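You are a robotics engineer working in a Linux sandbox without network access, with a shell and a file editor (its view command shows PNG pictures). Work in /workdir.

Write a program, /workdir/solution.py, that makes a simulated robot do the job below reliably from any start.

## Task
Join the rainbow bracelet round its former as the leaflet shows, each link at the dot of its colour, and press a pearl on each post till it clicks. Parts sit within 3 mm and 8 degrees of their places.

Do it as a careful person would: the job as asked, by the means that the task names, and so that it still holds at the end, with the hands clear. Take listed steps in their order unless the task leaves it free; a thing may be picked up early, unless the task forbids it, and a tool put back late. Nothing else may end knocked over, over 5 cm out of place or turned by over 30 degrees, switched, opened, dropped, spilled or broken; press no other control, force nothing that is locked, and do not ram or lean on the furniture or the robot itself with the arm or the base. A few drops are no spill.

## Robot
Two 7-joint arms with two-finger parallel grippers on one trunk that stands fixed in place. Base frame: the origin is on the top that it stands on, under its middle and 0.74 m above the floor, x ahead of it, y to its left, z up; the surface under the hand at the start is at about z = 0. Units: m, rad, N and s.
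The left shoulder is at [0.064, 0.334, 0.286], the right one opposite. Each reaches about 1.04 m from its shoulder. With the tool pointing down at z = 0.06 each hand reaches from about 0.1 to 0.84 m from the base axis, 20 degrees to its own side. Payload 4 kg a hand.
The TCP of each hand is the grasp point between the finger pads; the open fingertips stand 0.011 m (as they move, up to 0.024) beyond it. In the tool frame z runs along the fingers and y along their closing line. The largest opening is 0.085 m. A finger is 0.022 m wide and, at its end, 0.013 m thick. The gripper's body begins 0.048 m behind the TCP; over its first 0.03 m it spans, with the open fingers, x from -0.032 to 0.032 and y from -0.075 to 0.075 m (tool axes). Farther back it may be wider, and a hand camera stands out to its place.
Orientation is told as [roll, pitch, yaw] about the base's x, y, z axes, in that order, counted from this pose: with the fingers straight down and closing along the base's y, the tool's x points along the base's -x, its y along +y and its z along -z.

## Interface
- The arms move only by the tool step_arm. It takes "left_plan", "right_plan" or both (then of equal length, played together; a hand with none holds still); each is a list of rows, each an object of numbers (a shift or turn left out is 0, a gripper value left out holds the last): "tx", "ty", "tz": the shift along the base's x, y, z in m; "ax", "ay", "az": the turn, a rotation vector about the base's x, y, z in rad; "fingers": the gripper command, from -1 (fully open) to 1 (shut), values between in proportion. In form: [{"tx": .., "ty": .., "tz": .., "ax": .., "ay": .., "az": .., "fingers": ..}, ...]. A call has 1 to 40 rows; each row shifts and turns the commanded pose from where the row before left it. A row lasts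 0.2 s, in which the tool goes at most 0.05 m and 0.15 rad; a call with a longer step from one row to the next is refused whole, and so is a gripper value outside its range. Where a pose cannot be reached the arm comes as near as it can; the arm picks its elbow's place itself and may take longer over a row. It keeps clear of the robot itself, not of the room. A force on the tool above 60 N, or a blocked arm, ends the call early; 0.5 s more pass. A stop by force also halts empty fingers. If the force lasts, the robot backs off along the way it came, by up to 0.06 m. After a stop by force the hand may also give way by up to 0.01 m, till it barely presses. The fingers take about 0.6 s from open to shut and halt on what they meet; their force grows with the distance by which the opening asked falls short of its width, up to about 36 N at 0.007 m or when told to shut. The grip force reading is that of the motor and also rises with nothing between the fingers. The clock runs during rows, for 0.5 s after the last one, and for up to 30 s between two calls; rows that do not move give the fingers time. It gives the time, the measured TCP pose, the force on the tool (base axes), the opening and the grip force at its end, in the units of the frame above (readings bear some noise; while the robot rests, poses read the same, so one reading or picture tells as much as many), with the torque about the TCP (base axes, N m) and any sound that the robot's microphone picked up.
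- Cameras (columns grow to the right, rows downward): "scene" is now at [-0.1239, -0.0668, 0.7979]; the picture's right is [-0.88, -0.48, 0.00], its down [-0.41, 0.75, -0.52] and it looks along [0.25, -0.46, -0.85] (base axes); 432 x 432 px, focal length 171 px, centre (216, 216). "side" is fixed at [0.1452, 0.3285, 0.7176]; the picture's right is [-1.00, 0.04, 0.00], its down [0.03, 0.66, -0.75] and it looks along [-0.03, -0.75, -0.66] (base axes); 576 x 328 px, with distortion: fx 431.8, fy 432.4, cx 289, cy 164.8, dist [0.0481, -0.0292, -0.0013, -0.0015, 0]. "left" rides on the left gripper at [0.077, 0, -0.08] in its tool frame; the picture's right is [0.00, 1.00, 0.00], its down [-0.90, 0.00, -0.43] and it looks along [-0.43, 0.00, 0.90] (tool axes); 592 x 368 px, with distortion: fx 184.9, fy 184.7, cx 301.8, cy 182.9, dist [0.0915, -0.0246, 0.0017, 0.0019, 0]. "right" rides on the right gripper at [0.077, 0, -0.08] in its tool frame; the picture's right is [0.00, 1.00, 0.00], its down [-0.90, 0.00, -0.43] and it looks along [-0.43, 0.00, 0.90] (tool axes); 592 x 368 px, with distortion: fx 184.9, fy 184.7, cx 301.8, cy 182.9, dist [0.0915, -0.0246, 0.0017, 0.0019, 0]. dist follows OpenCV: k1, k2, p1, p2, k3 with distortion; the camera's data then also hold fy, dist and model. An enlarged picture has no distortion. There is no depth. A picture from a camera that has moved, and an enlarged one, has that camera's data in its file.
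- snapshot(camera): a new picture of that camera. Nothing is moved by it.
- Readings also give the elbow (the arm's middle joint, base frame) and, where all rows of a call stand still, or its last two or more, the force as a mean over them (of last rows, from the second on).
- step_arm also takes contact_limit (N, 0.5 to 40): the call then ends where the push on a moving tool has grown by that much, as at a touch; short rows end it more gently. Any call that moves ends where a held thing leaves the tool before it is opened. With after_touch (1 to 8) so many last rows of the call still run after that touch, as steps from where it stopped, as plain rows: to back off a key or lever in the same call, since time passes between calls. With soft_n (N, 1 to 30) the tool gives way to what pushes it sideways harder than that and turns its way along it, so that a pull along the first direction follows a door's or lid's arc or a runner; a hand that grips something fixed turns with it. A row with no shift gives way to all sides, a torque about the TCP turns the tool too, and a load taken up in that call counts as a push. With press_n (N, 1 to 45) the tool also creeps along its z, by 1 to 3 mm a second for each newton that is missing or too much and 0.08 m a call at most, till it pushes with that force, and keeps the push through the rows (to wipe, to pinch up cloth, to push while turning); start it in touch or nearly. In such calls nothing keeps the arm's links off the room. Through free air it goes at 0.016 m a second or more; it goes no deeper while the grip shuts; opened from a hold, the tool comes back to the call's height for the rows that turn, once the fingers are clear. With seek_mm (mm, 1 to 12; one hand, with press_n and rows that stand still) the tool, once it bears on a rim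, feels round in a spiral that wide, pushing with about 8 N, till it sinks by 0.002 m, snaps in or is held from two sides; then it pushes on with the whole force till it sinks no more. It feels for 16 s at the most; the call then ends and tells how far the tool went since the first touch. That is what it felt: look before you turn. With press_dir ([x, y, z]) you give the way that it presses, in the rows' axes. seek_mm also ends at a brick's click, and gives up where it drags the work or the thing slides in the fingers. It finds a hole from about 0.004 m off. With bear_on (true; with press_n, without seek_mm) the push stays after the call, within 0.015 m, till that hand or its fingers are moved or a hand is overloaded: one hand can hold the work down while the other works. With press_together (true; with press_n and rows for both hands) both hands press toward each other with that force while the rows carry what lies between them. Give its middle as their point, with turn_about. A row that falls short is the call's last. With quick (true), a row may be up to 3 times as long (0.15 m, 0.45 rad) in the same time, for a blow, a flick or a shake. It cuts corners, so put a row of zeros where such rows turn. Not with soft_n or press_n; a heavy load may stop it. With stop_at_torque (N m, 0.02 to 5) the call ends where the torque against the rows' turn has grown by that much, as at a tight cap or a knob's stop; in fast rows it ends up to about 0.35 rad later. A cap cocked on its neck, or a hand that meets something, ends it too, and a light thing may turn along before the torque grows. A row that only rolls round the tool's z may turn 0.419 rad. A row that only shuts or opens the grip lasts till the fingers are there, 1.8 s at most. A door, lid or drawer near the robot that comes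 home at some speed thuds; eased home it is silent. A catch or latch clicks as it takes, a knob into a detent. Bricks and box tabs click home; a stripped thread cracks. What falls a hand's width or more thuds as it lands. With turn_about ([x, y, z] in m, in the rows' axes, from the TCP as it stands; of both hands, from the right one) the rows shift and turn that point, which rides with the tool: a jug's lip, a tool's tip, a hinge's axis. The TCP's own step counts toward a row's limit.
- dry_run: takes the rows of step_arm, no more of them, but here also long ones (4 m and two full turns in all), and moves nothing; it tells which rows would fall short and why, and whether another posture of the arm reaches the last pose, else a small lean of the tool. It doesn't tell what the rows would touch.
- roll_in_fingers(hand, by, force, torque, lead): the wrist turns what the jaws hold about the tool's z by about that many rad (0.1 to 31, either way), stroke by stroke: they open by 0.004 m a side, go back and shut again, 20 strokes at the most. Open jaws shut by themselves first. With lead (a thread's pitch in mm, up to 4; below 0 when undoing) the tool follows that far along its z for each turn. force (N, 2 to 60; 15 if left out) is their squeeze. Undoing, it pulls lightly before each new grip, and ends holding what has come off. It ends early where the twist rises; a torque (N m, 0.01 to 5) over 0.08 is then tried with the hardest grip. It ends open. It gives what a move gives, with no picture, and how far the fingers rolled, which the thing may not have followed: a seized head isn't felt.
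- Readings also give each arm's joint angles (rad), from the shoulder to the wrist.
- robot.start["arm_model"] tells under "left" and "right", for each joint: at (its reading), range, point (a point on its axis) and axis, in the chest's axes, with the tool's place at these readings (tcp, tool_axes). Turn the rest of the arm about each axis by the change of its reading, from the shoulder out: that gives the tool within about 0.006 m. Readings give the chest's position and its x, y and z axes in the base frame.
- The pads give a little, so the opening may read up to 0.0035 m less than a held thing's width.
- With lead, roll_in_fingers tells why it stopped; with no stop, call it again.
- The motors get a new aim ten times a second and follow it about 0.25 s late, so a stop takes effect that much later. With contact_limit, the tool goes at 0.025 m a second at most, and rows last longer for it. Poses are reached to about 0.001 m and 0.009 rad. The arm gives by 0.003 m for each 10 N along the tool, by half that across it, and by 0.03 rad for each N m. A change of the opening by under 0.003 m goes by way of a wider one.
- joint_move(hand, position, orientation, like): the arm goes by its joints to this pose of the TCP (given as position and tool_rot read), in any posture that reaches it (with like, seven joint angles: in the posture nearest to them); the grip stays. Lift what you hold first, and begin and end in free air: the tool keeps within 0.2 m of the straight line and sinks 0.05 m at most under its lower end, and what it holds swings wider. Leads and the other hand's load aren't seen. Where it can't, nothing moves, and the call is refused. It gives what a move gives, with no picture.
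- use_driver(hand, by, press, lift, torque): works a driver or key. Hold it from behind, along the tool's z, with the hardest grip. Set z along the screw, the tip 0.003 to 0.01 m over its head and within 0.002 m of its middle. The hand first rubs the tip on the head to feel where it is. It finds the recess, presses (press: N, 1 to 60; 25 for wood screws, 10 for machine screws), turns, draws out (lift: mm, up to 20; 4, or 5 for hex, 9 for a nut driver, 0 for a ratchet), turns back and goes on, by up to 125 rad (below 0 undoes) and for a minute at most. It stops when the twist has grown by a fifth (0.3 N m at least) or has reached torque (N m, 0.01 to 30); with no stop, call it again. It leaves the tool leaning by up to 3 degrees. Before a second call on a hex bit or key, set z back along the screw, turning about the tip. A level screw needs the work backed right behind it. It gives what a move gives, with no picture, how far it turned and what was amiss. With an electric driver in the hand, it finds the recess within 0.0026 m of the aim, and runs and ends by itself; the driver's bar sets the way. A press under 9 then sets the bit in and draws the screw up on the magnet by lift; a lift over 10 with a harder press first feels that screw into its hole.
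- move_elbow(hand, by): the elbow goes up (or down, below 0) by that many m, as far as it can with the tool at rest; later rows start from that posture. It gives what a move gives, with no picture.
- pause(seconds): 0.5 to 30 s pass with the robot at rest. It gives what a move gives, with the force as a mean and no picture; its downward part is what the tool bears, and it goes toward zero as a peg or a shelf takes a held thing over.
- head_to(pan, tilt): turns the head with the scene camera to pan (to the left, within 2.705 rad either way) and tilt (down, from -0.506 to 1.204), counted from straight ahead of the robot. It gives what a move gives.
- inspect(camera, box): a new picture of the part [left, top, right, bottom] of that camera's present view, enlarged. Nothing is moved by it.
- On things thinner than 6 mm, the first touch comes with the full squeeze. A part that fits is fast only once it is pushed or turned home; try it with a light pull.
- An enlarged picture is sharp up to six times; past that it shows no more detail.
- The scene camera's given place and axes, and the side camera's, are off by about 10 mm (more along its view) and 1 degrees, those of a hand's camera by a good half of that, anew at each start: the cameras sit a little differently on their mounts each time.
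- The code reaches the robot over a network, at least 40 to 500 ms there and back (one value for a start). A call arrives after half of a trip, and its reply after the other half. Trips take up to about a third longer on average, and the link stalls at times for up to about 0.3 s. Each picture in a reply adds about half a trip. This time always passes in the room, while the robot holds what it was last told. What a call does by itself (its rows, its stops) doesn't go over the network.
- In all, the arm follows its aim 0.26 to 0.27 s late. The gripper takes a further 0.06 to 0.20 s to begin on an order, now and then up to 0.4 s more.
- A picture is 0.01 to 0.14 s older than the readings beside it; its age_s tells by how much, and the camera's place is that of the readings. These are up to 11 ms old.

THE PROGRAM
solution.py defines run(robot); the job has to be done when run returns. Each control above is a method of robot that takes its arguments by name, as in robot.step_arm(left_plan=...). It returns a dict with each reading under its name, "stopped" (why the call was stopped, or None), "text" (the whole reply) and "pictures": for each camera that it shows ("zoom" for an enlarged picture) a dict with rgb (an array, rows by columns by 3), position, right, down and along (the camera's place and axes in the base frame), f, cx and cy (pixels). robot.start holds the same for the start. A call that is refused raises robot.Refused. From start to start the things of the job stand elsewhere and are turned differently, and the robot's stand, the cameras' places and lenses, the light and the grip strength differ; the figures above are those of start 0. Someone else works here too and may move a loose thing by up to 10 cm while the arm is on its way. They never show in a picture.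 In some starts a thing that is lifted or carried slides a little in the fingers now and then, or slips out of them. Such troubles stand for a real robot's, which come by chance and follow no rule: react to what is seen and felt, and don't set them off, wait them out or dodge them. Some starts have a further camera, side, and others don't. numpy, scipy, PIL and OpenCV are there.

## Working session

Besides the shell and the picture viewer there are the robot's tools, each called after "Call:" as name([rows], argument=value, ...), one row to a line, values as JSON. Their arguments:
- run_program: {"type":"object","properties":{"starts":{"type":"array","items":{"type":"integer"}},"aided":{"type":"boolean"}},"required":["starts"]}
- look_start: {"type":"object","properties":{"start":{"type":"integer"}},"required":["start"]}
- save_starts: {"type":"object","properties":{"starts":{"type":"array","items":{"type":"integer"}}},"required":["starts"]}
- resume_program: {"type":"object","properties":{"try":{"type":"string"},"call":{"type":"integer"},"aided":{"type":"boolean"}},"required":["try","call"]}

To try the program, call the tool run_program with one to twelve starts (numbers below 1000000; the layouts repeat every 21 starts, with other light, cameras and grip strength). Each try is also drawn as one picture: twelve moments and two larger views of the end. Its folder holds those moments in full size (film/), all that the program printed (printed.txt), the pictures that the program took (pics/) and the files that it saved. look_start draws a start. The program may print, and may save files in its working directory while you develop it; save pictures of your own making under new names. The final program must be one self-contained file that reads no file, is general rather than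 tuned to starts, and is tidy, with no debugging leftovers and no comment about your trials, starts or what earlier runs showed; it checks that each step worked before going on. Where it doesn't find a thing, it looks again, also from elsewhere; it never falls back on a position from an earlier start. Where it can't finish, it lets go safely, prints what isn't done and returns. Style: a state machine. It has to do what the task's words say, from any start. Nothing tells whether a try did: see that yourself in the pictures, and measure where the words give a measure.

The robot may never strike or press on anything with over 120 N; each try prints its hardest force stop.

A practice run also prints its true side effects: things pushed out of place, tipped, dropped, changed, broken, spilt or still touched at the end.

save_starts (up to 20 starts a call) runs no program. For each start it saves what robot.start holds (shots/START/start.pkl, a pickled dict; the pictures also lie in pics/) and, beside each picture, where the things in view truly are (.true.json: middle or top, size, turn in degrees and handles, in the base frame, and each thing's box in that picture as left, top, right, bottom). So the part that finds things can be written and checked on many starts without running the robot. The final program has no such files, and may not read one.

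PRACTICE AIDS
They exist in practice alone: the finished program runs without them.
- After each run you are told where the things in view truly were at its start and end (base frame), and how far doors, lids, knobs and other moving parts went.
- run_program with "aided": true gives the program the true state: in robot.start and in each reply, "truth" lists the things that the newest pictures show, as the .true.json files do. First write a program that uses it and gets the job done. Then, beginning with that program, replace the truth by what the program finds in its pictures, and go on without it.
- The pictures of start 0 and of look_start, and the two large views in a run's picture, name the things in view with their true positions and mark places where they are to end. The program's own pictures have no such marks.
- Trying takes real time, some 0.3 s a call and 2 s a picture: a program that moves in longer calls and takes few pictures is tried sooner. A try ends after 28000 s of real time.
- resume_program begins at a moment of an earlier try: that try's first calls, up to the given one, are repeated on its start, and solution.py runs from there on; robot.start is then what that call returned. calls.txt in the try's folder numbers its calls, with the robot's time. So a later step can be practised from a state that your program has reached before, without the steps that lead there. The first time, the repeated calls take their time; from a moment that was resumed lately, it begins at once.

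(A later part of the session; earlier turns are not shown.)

Call:
run_program(starts=[8])

```text
start 8: the program ran to its end; ended at 117 s after 62 calls; force stops 0; side effects: none; picture: runs/013_start8/film.png
truly, at the start (base frame, m): bracelet link middle [0.457, 0.209, 0.011], turned 178.0 degrees; bracelet link middle [0.315, -0.125, 0.015], turned -179.0 degrees; bracelet link middle [0.401, -0.165, 0.011], turned 24.0 degrees; bracelet link middle [0.406, 0.191, 0.015], turned -137.0 degrees; bracelet link middle [0.423, 0.285, 0.011], turned -145.0 degrees; pearl cap middle [0.317, -0.039, 0.011], turned 91.0 degrees; pearl cap middle [0.316, 0.011, 0.011], turned 91.0 degrees; pearl cap middle [0.315, 0.061, 0.011], turned 91.0 degrees; pearl cap middle [0.314, 0.111, 0.011], turned 91.0 degrees; pearl cap middle [0.313, 0.161, 0.011], turned 91.0 degrees; pearl cap middle [0.312, 0.211, 0.011], turned 91.0 degrees; rainbow bracelet leaflet middle [0.169, -0.023, 0.133], turned 89.0 degrees; starter link middle [0.396, 0.05, 0.027], turned -180.0 degrees; felt pearl pad middle [0.315, 0.086, 0.003], turned 91.0 degrees
truly, at the end (base frame, m): bracelet link middle [0.457, 0.209, 0.011], turned 178.0 degrees; bracelet link middle [0.311, -0.122, 0.015], turned -175.0 degrees; bracelet link middle [0.401, -0.165, 0.011], turned 24.0 degrees; bracelet link middle [0.447, 0.021, 0.027], turned -60.0 degrees; bracelet link middle [0.423, 0.285, 0.011], turned -145.0 degrees; pearl cap middle [0.317, -0.039, 0.011], turned 91.0 degrees; pearl cap middle [0.316, 0.011, 0.011], turned 91.0 degrees; pearl cap middle [0.315, 0.061, 0.011], turned 91.0 degrees; pearl cap middle [0.314, 0.111, 0.011], turned 91.0 degrees; pearl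 cap middle [0.313, 0.161, 0.011], turned 91.0 degrees; pearl cap middle [0.312, 0.211, 0.011], turned 91.0 degrees; starter link middle [0.396, 0.05, 0.027], turned -180.0 degrees; felt pearl pad middle [0.315, 0.086, 0.003], turned 91.0 degrees; rainbow bracelet leaflet middle [0.162, -0.026, 0.133], turned 87.0 degrees
blue iou 0.82 ([407.73, 193.37, 0.26], [0.0, -0.1, -137.2]) 0.79
blue iou 0.81 ([407.82, 193.3, 0.35], [0.0, -0.1, -137.5]) 0.75
   adj ([-0.1, -0.8, -1.2], [-5.0, -6.0, -5.0])
   adj ([0.6, 0.1, -0.0], [4.0, -5.0, 5.0])
   adj ([-0.3, -0.0, -0.0], [0.0, 4.0, -6.0])
!grip [0.4018, 0.1876, 0.0381] [-0.1, 0.3, -0.2] open 0.0407 25.8 stop None []
 in hand ([-0.05, -0.36, -0.17], [-0.3, -0.3, -0.0]) 0.87
 in hand ([-0.09, -0.11, -0.07], [-0.4, 0.3, -0.1]) 0.8
   adj ([-0.9, 0.4, 0.5], [1.0, 6.0, 0.0])
   adj ([-0.9, 0.0, 0.3], [-4.0, -9.0, 1.0])
   adj ([0.2, 0.1, -0.1], [2.0, 4.0, 2.0])
!down [0.45, 0.0156, 0.0503] [-2.1, -0.5, 2.1] open 0.0407 26.2 stop None []
  at ([0.1, -0.2, -0.5], [1.0, 8.0, 3.0])
!rest [0.45, 0.0156, 0.0503] [-1.8, -0.1, 1.9] open 0.0407 25.6 stop None []
  at ([0.1, -0.2, -0.5], [1.0, 8.0, 3.0])
 in hand ([0.05, -0.01, -0.1], [-0.0, -0.1, 0.0]) 0.8
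!open [0.4505, 0.0156, 0.0493] [0.1, 0.1, 0.3] open 0.0528 0.1 stop None []
placed ([0.65, 0.08, -1.33], [0.4, -1.7, 0.6]) 0.66
yellow iou 0.62 ([243.94, -159.29, 0.43], [0.0, 0.0, -169.6]) 0.19
yellow iou 0.45 ([313.24, -124.59, 0.39], [0.0, 0.0, -169.3]) 0.27
   adj ([0.2, -0.3, 2.3], [-2.0, 2.0, 3.0])
   adj ([0.5, -0.4, 1.3], [-4.0, 1.0, 3.0])
   adj ([-1.7, 1.5, -4.4], [6.0, -2.0, 4.0])
!grip [0.3108, -0.1228, 0.029] [0.5, -0.1, 0.4] open 0.0286 12.1 stop None []
 in hand ([1.09, -1.15, 0.69], [-4.2, 1.4, 2.9]) 0.08
 in hand ([-0.41, -1.16, -0.72], [-0.7, 1.8, 2.6]) 0.08
   adj ([0.5, 0.3, 0.1], [5.0, 6.0, -0.0])
   adj ([-0.1, -0.1, 0.3], [-1.0, -5.0, 0.0])
!down [0.4478, 0.0749, 0.0379] [-0.1, 0.2, 0.3] open 0.0286 12.1 stop None []
  at ([0.1, -0.0, -3.1], [-3.0, 4.0, -1.0])
!rest [0.4479, 0.0749, 0.038] [-0.5, 0.6, -0.1] open 0.0286 12.1 stop None []
  at ([0.2, -0.0, -3.0], [-3.0, 4.0, -1.0])
 in hand ([0.54, -1.63, 0.93], [-0.5, -0.8, -0.2]) 0.1
!open [0.4482, 0.0749, 0.0391] [-0.1, 3.4, 2.3] open 0.0263 0.0 stop None []
placed ([-2.52, 1.53, 2.04], [1.1, 5.5, -1.3]) 0.08
```

View /workdir/my/a.png

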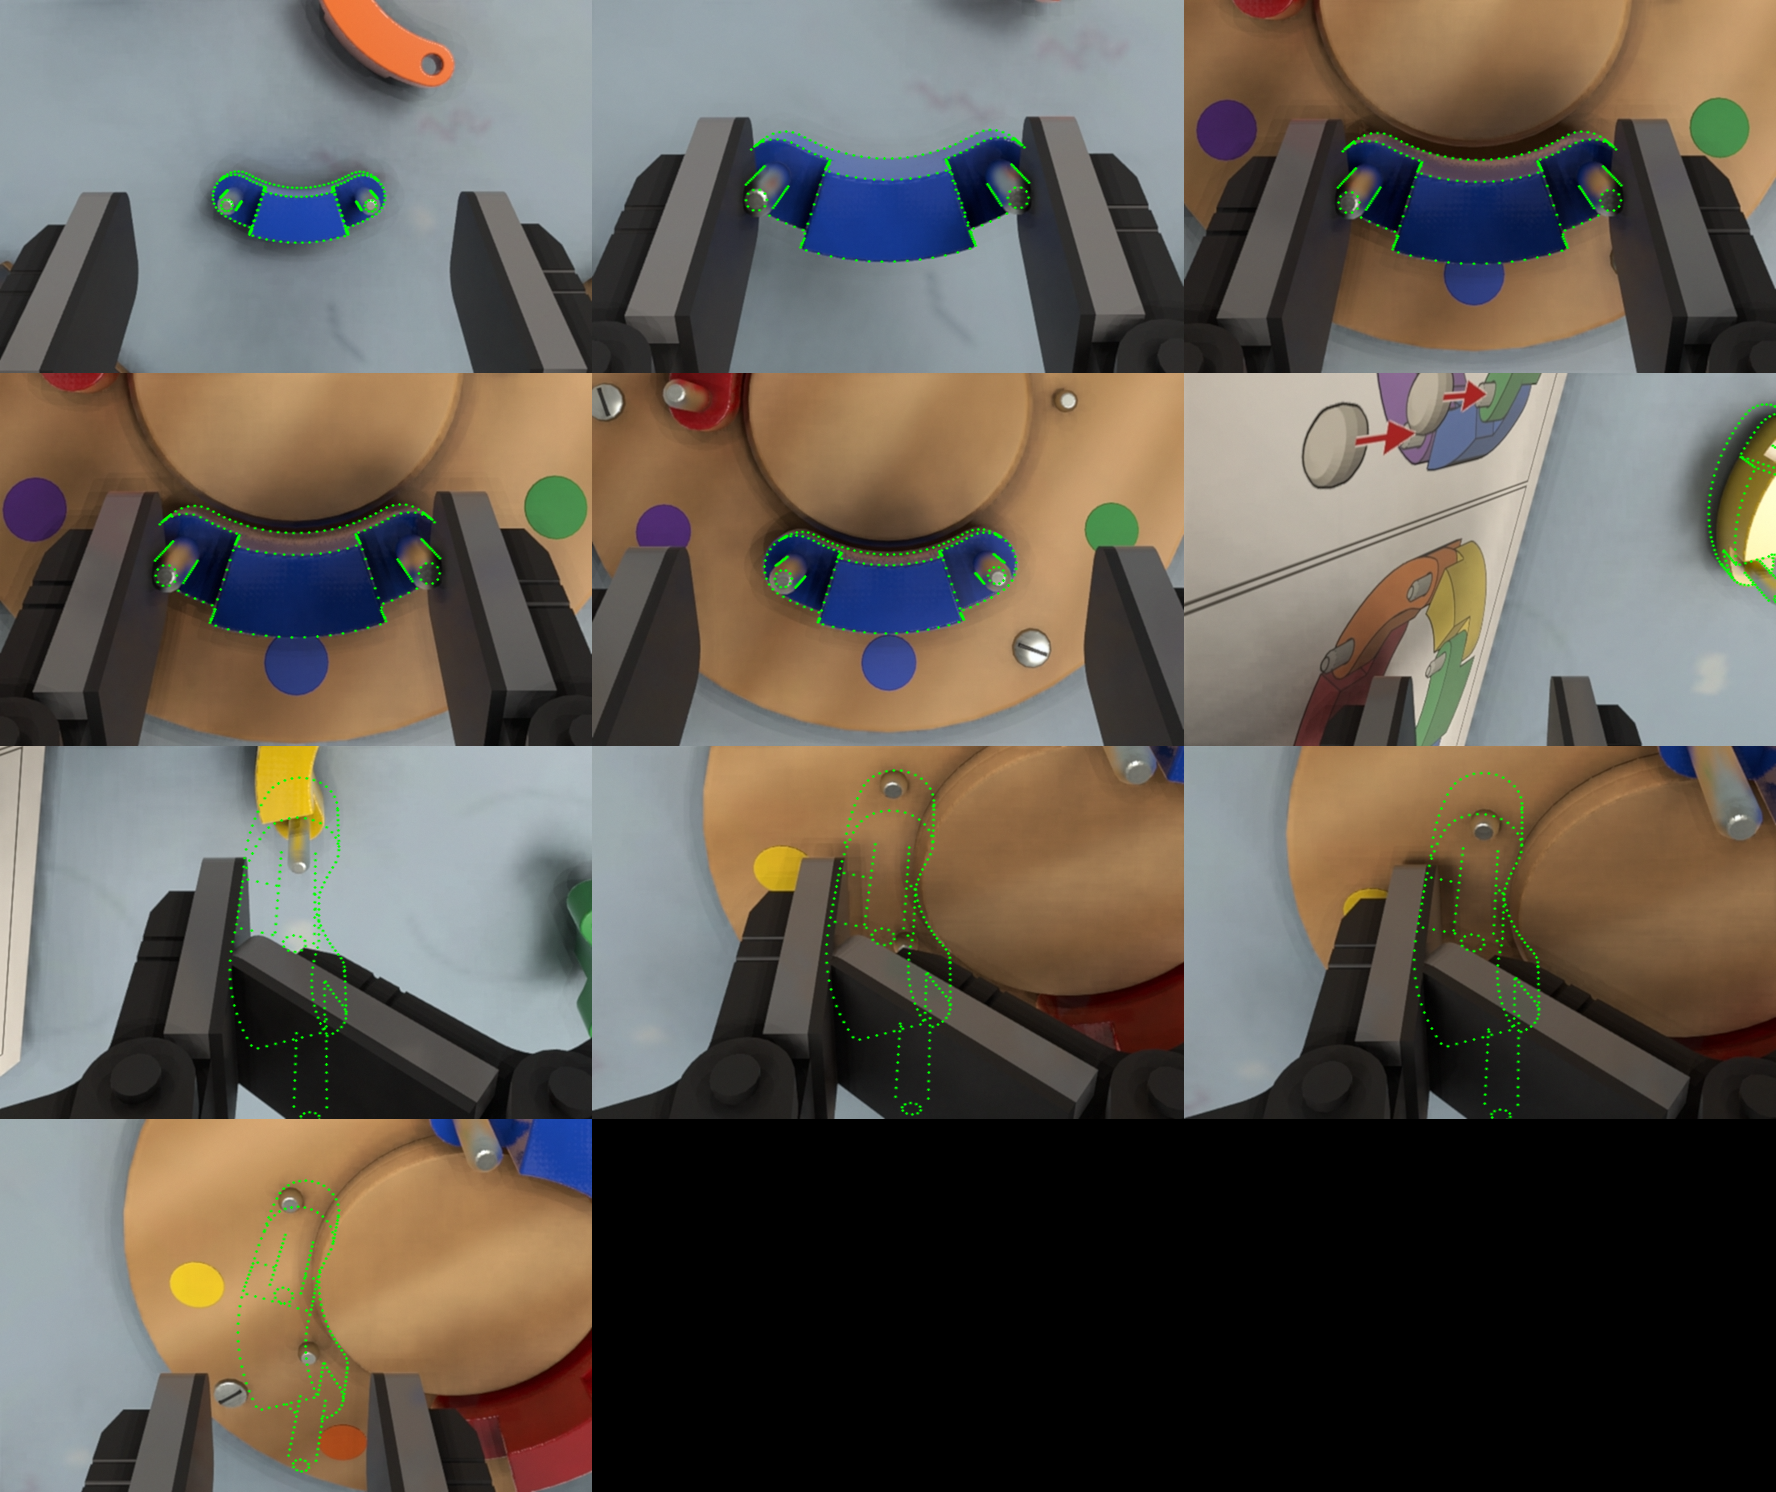

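```bash
cd /workdir; ls -la . dev dev/src runs
```

```text
.:
total 44
drwxr-xr-x  8 agent agent 4096 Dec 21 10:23 .
drwxr-xr-x 22 root  root  4096 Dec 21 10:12 ..
drwxr-xr-x  4 agent agent 4096 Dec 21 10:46 dev
drwxr-xr-x  2 agent agent 4096 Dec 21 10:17 my
drwxr-xr-x  2 agent agent 4096 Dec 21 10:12 pics
drwxr-xr-x 13 agent agent 4096 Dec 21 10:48 runs
drwxr-xr-x 29 agent agent 4096 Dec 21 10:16 shots
-rw-r--r--  1 agent agent  412 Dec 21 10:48 solution.py
drwxr-xr-x  3 agent agent 4096 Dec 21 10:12 start0
-rw-r--r--  1 agent agent  679 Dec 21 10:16 tools_lay.py

dev:
total 104
drwxr-xr-x 4 agent agent  4096 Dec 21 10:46 .
drwxr-xr-x 8 agent agent  4096 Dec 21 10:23 ..
drwxr-xr-x 2 agent agent  4096 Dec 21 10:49 __pycache__
-rw-r--r-- 1 agent agent   208 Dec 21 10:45 build.py
-rw-r--r-- 1 agent agent  3204 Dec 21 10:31 cal1.py
-rw-r--r-- 1 agent agent   244 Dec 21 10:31 cal8.pkl
-rw-r--r-- 1 agent agent   358 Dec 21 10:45 cal8b.pkl
-rw-r--r-- 1 agent agent  1909 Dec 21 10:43 cols.py
-rw-r--r-- 1 agent agent 27206 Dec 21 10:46 core.py
-rw-r--r-- 1 agent agent  4878 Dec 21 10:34 dims.py
-rw-r--r-- 1 agent agent  3132 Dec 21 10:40 dims2.py
-rw-r--r-- 1 agent agent  4320 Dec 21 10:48 exp.py
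-rw-r--r-- 1 agent agent  5217 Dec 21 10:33 lib.py
-rw-r--r-- 1 agent agent   673 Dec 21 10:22 mont.py
drwxr-xr-x 2 agent agent  4096 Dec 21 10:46 src
-rw-r--r-- 1 agent agent   762 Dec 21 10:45 t1.py
-rw-r--r-- 1 agent agent   509 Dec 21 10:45 viz.py

dev/src:
total 40
drwxr-xr-x 2 agent agent  4096 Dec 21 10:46 .
drwxr-xr-x 4 agent agent  4096 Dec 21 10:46 ..
-rw-r--r-- 1 agent agent 10577 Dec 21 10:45 10_base.py
-rw-r--r-- 1 agent agent 12093 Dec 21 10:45 20_vision.py
-rw-r--r-- 1 agent agent  4536 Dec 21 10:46 30_hand.py

runs:
total 52
drwxr-xr-x 13 agent agent 4096 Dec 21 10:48 .
drwxr-xr-x  8 agent agent 4096 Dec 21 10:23 ..
drwxr-xr-x  3 agent agent 4096 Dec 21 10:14 002_start1
drwxr-xr-x  4 agent agent 4096 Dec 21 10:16 003_start1
drwxr-xr-x  4 agent agent 4096 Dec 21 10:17 005_start1
drwxr-xr-x  4 agent agent 4096 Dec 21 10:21 006_start8
drwxr-xr-x  4 agent agent 4096 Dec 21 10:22 007_start8
drwxr-xr-x  4 agent agent 4096 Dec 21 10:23 008_start1
drwxr-xr-x  3 agent agent 4096 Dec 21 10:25 009_start1
drwxr-xr-x  4 agent agent 4096 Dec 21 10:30 010_start8
drwxr-xr-x  4 agent agent 4096 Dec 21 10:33 011_start8
drwxr-xr-x  4 agent agent 4096 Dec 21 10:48 012_start8
drwxr-xr-x  4 agent agent 4096 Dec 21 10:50 013_start8
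```

```bash
cd /workdir; cat dev/src/10_base.py dev/src/30_hand.py
```

```text
"""Builds the rainbow bracelet on its former and caps each post with a pearl.

The job is a state machine (class Job). One hand does the work, the other is parked. The hand's
camera is calibrated on the former's dots. Every part is located by fitting its shape to the
edges in enlarged pictures: before the pick, again in the fingers, and once more where it was put.
"""
import itertools
from collections import namedtuple

import cv2
import numpy as np
from scipy.optimize import least_squares
from scipy.spatial.transform import Rotation

MM = 0.001
DEG = np.pi / 180
UP = np.array([0.0, 0.0, 1.0])

# The kit. Seen from above, the colours run clockwise round the former.
RING_COLOURS = ("red", "orange", "yellow", "green", "blue", "purple")
POST_COLOURS = ("red", "yellow", "blue")
LEAFLET_ORDER = ("blue", "yellow", "orange", "green", "purple")
RING_RADIUS = 36 * MM
CHORD_RADIUS = RING_RADIUS * np.cos(30 * DEG)
DOT_RING, DOT_RADIUS = 52 * MM, 5.5 * MM
DISC_RADIUS, DISC_HEIGHT = 66 * MM, 12.3 * MM
BOSS_RADIUS, BOSS_HEIGHT = 27.5 * MM, 6 * MM
PIN_HEIGHT = 3 * MM
LINK_HALF_WIDTH, LINK_HEIGHT, TAB_HEIGHT, BODY_ANGLE = 5.95 * MM, 20.7 * MM, 10.5 * MM, 18 * DEG
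POST_RADIUS, POST_TIP_RADIUS, POST_HEIGHT, HOLE_RADIUS = 2.5 * MM, 1.5 * MM, 29 * MM, 3 * MM
PEARL_RADIUS, PEARL_HEIGHT = 6.55 * MM, 11.2 * MM
FELT_HEIGHT = 5 * MM

# Colour: first hue, last hue (degrees), least saturation.
HUES = {"red": (340, 9, 0.42), "orange": (10, 25, 0.56), "yellow": (39, 62, 0.40), "green": (95, 165, 0.27),
        "blue": (216, 242, 0.36), "purple": (248, 300, 0.26), "wood": (20, 40, 0.32)}


# ---------------------------------------------------------------- poses (4 x 4 matrices)

def rotation(vector):
    return Rotation.from_rotvec(vector).as_matrix()


def pose(position=(0, 0, 0), axes=np.eye(3)):
    matrix = np.eye(4)
    matrix[:3, :3], matrix[:3, 3] = axes, position
    return matrix


def shift(x=0.0, y=0.0, z=0.0):
    return pose((x, y, z))


def turn(x=0.0, y=0.0, z=0.0):
    return pose(axes=rotation([x, y, z]))


def inverse(matrix):
    return pose(-matrix[:3, :3].T @ matrix[:3, 3], matrix[:3, :3].T)


def apply(matrix, points):
    return np.asarray(points) @ matrix[:3, :3].T + matrix[:3, 3]


def difference(start, end):
    """The shift and the rotation vector that lead from one pose to another, in base axes."""
    return end[:3, 3] - start[:3, 3], Rotation.from_matrix(end[:3, :3] @ start[:3, :3].T).as_rotvec()


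def interpolate(start, end, length, angle):
    """Poses after start up to end, at most that length and angle apart."""
    move, spin = difference(start, end)
    count = int(max(1, np.ceil(norm(move) / length), np.ceil(norm(spin) / angle)))
    return [pose(start[:3, 3] + move * k / count, rotation(spin * k / count) @ start[:3, :3])
            for k in range(1, count + 1)]


def norm(vectors):
    return np.linalg.norm(vectors, axis=-1)


def unit(vectors):
    return vectors / (norm(vectors)[..., None] + 1e-12)


def polar(radius, angle, z=0.0):
    radius, angle, z = np.broadcast_arrays(radius, angle, z)
    return np.stack([radius * np.cos(angle), radius * np.sin(angle), z], -1)


def bearing(vector):
    return np.arctan2(vector[1], vector[0])


def wrap(angle):
    return (angle + np.pi) % (2 * np.pi) - np.pi


def tilt(matrix):
    return np.arccos(np.clip(matrix[2, 2], -1, 1))


def prism_distance(flat, z, bottom, top):
    """Signed distance to an upright prism, given the signed distance to its ground plan."""
    tall = np.maximum(bottom - z, z - top)
    return np.hypot(np.maximum(flat, 0), np.maximum(tall, 0)) + np.minimum(np.maximum(flat, tall), 0)


def cylinder_distance(points, centre, radius, bottom, top):
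    return prism_distance(norm(points[..., :2] - centre[:2]) - radius, points[..., 2], bottom, top)


def capsule_distance(points, start, end, radius):
    along = np.clip((points - start) @ (end - start) / ((end - start) @ (end - start)), 0, 1)
    return norm(points - start - along[..., None] * (end - start)) - radius


# ---------------------------------------------------------------- shapes of the parts

class LinkShape:
    """An arc of the ring. Origin: at its foot, midway between its posts or holes; x points outward."""

    middle = np.array([2.4 * MM, 0, LINK_HEIGHT / 2])
    arc_centre = np.array([-CHORD_RADIUS, 0, 0])
    joints = np.array([[0, -RING_RADIUS / 2, 0], [0, RING_RADIUS / 2, 0]])

    def __init__(self, has_posts):
        self.has_posts = has_posts
        self.tab = (0.0, TAB_HEIGHT) if has_posts else (TAB_HEIGHT, LINK_HEIGHT)
        self.radii = (RING_RADIUS - LINK_HALF_WIDTH, RING_RADIUS + LINK_HALF_WIDTH)
        self.fixed_curves = self._fixed_curves()
        self.pieces = self._convex_pieces()
        self.corners = np.concatenate(self.pieces)

    def _on_arc(self, radius, angle, z):
        return self.arc_centre + polar(radius, angle, z)

    def _fixed_curves(self):
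        curves = [self._on_arc(radius, np.linspace(-BODY_ANGLE, BODY_ANGLE, 15), z)
                  for radius in self.radii for z in (0, LINK_HEIGHT)]
        step_end = LINK_HEIGHT if self.has_posts else 0.0
        for side, joint in zip((-1, 1), self.joints):
            for z in self.tab:
                curves += [self._on_arc(radius, side * np.linspace(BODY_ANGLE, 30 * DEG, 7), z) for radius in self.radii]
                curves.append(joint + polar(LINK_HALF_WIDTH, side * np.linspace(30, 210, 17) * DEG, z))
            curves += [self._on_arc(np.linspace(*self.radii, 9), side * BODY_ANGLE, z) for z in (step_end, TAB_HEIGHT)]
            curves += [self._on_arc(radius, side * BODY_ANGLE, np.linspace(step_end, TAB_HEIGHT, 9)) for radius in self.radii]
            if not self.has_posts:
                curves += [joint + polar(HOLE_RADIUS, np.linspace(0, 2 * np.pi, 21), z) for z in self.tab]
        return curves

    def _convex_pieces(self):
        def sector(first, last, heights):
            return np.array([self._on_arc(r, a, z) for r in self.radii for a in (first, last) for z in heights])

        cuts = np.linspace(-BODY_ANGLE, BODY_ANGLE, 4)
        pieces = [sector(a, b, (0, LINK_HEIGHT)) for a, b in zip(cuts, cuts[1:])]
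        for side, joint in zip((-1, 1), self.joints):
            end = [joint + polar(LINK_HALF_WIDTH, side * np.linspace(30, 210, 7) * DEG, z) for z in self.tab]
            pieces.append(np.concatenate([sector(side * BODY_ANGLE, side * 30 * DEG, self.tab)] + end))
            if self.has_posts:
                pieces.append(np.concatenate([joint + polar(POST_RADIUS, np.arange(8) * 45 * DEG, z)
                                              for z in (TAB_HEIGHT, POST_HEIGHT)]))
        return pieces

    @property
    def coloured_pieces(self):
        return [piece for piece in self.pieces if piece[:, 2].max() <= LINK_HEIGHT]

    def distance(self, points):
        x, y, z = points[..., 0], np.abs(points[..., 1]), points[..., 2]
        radius, angle = np.hypot(x + CHORD_RADIUS, y), np.arctan2(y, x + CHORD_RADIUS)
        band, from_joint = np.abs(radius - RING_RADIUS) - LINK_HALF_WIDTH, np.hypot(x, y - RING_RADIUS / 2)
        tabs = prism_distance(np.where(angle < 30 * DEG, band, from_joint - LINK_HALF_WIDTH), z, *self.tab)
        body = prism_distance(np.maximum(band, (angle - BODY_ANGLE) * radius), z, 0, LINK_HEIGHT)
        if self.has_posts:
            return np.minimum(np.minimum(tabs, body), prism_distance(from_joint - POST_RADIUS, z, 0, POST_HEIGHT - MM))
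        return np.maximum(np.minimum(tabs, body), HOLE_RADIUS - from_joint)

    def contour(self, eye):
        """The edges seen from eye: points, tangents, and which of them border on the link's colour."""
        curves, steel = list(self.fixed_curves), []
        for joint in self.joints:
            heading, reach = bearing(eye - joint), max(norm((eye - joint)[:2]), 7 * MM)
            for side in (-1, 1):
                graze = heading + side * np.arccos(LINK_HALF_WIDTH / reach)
                if wrap(graze * np.sign(joint[1]) - 120 * DEG) ** 2 < (90 * DEG) ** 2:
                    curves.append(joint + polar(LINK_HALF_WIDTH, graze, np.linspace(*self.tab, 9)))
                if self.has_posts:
                    graze = heading + side * np.arccos(POST_RADIUS / reach)
                    steel.append(joint + polar(POST_RADIUS, graze, np.linspace(TAB_HEIGHT, POST_HEIGHT - MM, 13)))
            if self.has_posts:
                steel.append(joint + polar(POST_TIP_RADIUS, np.linspace(0, 2 * np.pi, 11), POST_HEIGHT))
        points = np.concatenate([(c[1:] + c[:-1]) / 2 for c in curves + steel])
        tangents = unit(np.concatenate([c[1:] - c[:-1] for c in curves + steel]))
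        coloured = np.arange(len(points)) < sum(len(c) - 1 for c in curves)
        sight = points[:, None] + unit(eye - points)[:, None] * (np.geomspace(0.6, 50, 24) * MM)[:, None]
        seen = self.distance(sight).min(1) > -0.15 * MM
        return points[seen], tangents[seen], coloured[seen]


class PearlShape:
    """A rounded barrel with its hole below. Origin: the middle of its foot."""

    middle = np.array([0, 0, PEARL_HEIGHT / 2])
    profile = np.array([[4.6, 0], [5.5, 0.7], [6.1, 1.6], [6.45, 3], [6.55, 5], [6.5, 7], [6.3, 8.1], [5.85, 9.1],
                        [5.1, 10], [4.2, 10.6], [2.5, 11.05], [0, 11.2]]) * MM

    def __init__(self):
        self.corners = np.concatenate([polar(r, np.arange(12) * 30 * DEG, z) for r, z in self.profile])

    def distance(self, points):
        rounding = 2.5 * MM
        return cylinder_distance(points, np.zeros(2), PEARL_RADIUS - rounding, rounding, PEARL_HEIGHT - rounding) - rounding

    def contour(self, eye):
        sight = unit(eye - self.middle)
        across = unit(np.cross(sight, UP + [1e-3, 0, 0]))
        angles = np.arange(60)[:, None] * 6 * DEG
        normals = np.cos(angles) * across + np.sin(angles) * np.cross(sight, across)
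        support = np.stack([norm(normals[:, :2]), normals[:, 2]], 1) @ self.profile.T
        radius, z = self.profile[support.argmax(1)].T
        points = polar(radius, np.arctan2(normals[:, 1], normals[:, 0]), z)
        return points, np.cross(normals, sight), np.zeros(len(points), bool)


POST_LINK, HOLE_LINK, PEARL = LinkShape(True), LinkShape(False), PearlShape()


def shape_of(kind):
    return PEARL if kind == "pearl" else POST_LINK if kind in POST_COLOURS else HOLE_LINK


def dot_places(former):
    return apply(former, polar(DOT_RING, -60 * DEG * np.arange(6)))


def seat_of(former, colour):
    return former @ turn(z=-60 * DEG * RING_COLOURS.index(colour)) @ shift(x=CHORD_RADIUS)


# ---------------------------------------------------------------- the hand

FULL_OPENING = 85.3 * MM
PAD_HALF_WIDTH, PAD_LENGTH, FINGER_THICKNESS = 11 * MM, 37.5 * MM, 13 * MM
TOOL_DOWN = np.diag([-1.0, 1.0, -1.0])
CAMERA_ON_TOOL = pose((77 * MM, 0, -80.3 * MM), np.array([[0, 1, 0], [-0.9025, 0, -0.4307], [-0.4307, 0, 0.9025]]).T)


def tip_reach(opening):
    """How far the fingertips stand beyond the TCP; their linkage swings them forward as they shut."""
    return 11 * MM + np.sqrt((57.5 * MM) ** 2 - (37 * MM - (FULL_OPENING - opening) / 2) ** 2) - 44 * MM


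def tool_axes(yaw, lean=0.0):
    """The tool pointing down, then leant about its closing line; above 0 it leans to its camera's side."""
    return rotation([0, 0, yaw]) @ TOOL_DOWN @ rotation([0, -lean, 0])


def finger_cover(tool, opening):
    """A test of which points the fingers hide from an eye."""
    reach = tip_reach(opening)
    low = np.array([-PAD_HALF_WIDTH, opening / 2 + 0.3 * MM, reach - 60 * MM])
    high = np.array([PAD_HALF_WIDTH, opening / 2 + FINGER_THICKNESS, reach])

    def hidden(points, eye):
        points, eye = apply(inverse(tool), points), apply(inverse(tool), eye)
        covered = np.zeros(len(points), bool)
        for mirror in ([1, 1, 1], [1, -1, 1]):
            ray = (eye - points) * mirror + 1e-12
            a, b = (low - points * mirror) / ray, (high - points * mirror) / ray
            covered |= np.maximum(np.minimum(a, b).max(1), 0) < np.maximum(a, b).min(1)
        return covered

    return hidden


class Hand:
    """One arm with its gripper and camera. All hands share the dict of the latest readings."""

    def __init__(self, robot, side, readings):
        self.robot, self.side, self.readings = robot, side, readings
        self.mount = np.zeros(6)
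        self.bias = np.zeros(3)
        self.lens = dict(robot.start["pictures"][side])

    def read(self, name):
        return np.array(self.readings[f"{self.side}_{name}"], float)

    @property
    def pose(self):
        axes = Rotation.from_euler("xyz", self.read("tool_rot")).as_matrix() @ TOOL_DOWN
        return pose(self.read("position") + self.bias, axes)

    @property
    def joints(self):
        return self.read("joint angles")

    @property
    def opening(self):
        return float(self.read("opening"))

    def _note(self, reply):
        self.readings.update(reply)
        return reply

    def rows_through(self, poses, length, angle):
        rows, last = [], self.pose
        for goal in poses:
            for step in interpolate(last, goal, length, angle):
                rows.append(dict(zip(("tx", "ty", "tz", "ax", "ay", "az"), np.concatenate(difference(last, step)).tolist())))
                last = step
        return rows

    def play(self, rows, **options):
        for first in range(0, len(rows), 40):
            reply = self._note(self.robot.step_arm(**{f"{self.side}_plan": rows[first:first + 40]}, **options))
            if reply["stopped"]:
                break
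        return reply

    def move(self, poses, length=30 * MM, angle=0.12, **options):
        return self.play(self.rows_through(poses, length, angle), **options)

    def rest(self, seconds=0.6):
        return self._note(self.robot.pause(seconds=seconds))

    def set_opening(self, opening):
        command = float(np.clip(1 - 2 * opening / FULL_OPENING, -1, 1))
        return self.play([{"fingers": command}, {}])

    def told_view(self, tool):
        """The plain picture's camera as it is told with the tool at that pose."""
        camera = tool @ CAMERA_ON_TOOL
        return dict(self.lens, position=camera[:3, 3], right=camera[:3, 0], down=camera[:3, 1], along=camera[:3, 2])

    def look(self, point=None, span=0.0):
        """A picture; with a point, enlarged so that about span metres round it fit in its height."""
        if point is None:
            view = View(self.robot.snapshot(camera=self.side)["pictures"][self.side], self.mount)
        else:
            plain = View(self.told_view(self.pose), self.mount)
            size = np.array([plain.width, plain.height])
            half = size / 2 * np.clip(span * plain.pixels_per_metre(point) / plain.height, 1 / 6, 1)
            centre = np.clip(plain.project(point), half, size - half)
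            box = np.round(np.r_[centre - half, centre + half]).astype(int).tolist()
            view = View(self.robot.inspect(camera=self.side, box=box)["pictures"]["zoom"], self.mount)
        view.tool = view.told @ inverse(CAMERA_ON_TOOL)
        return view
```

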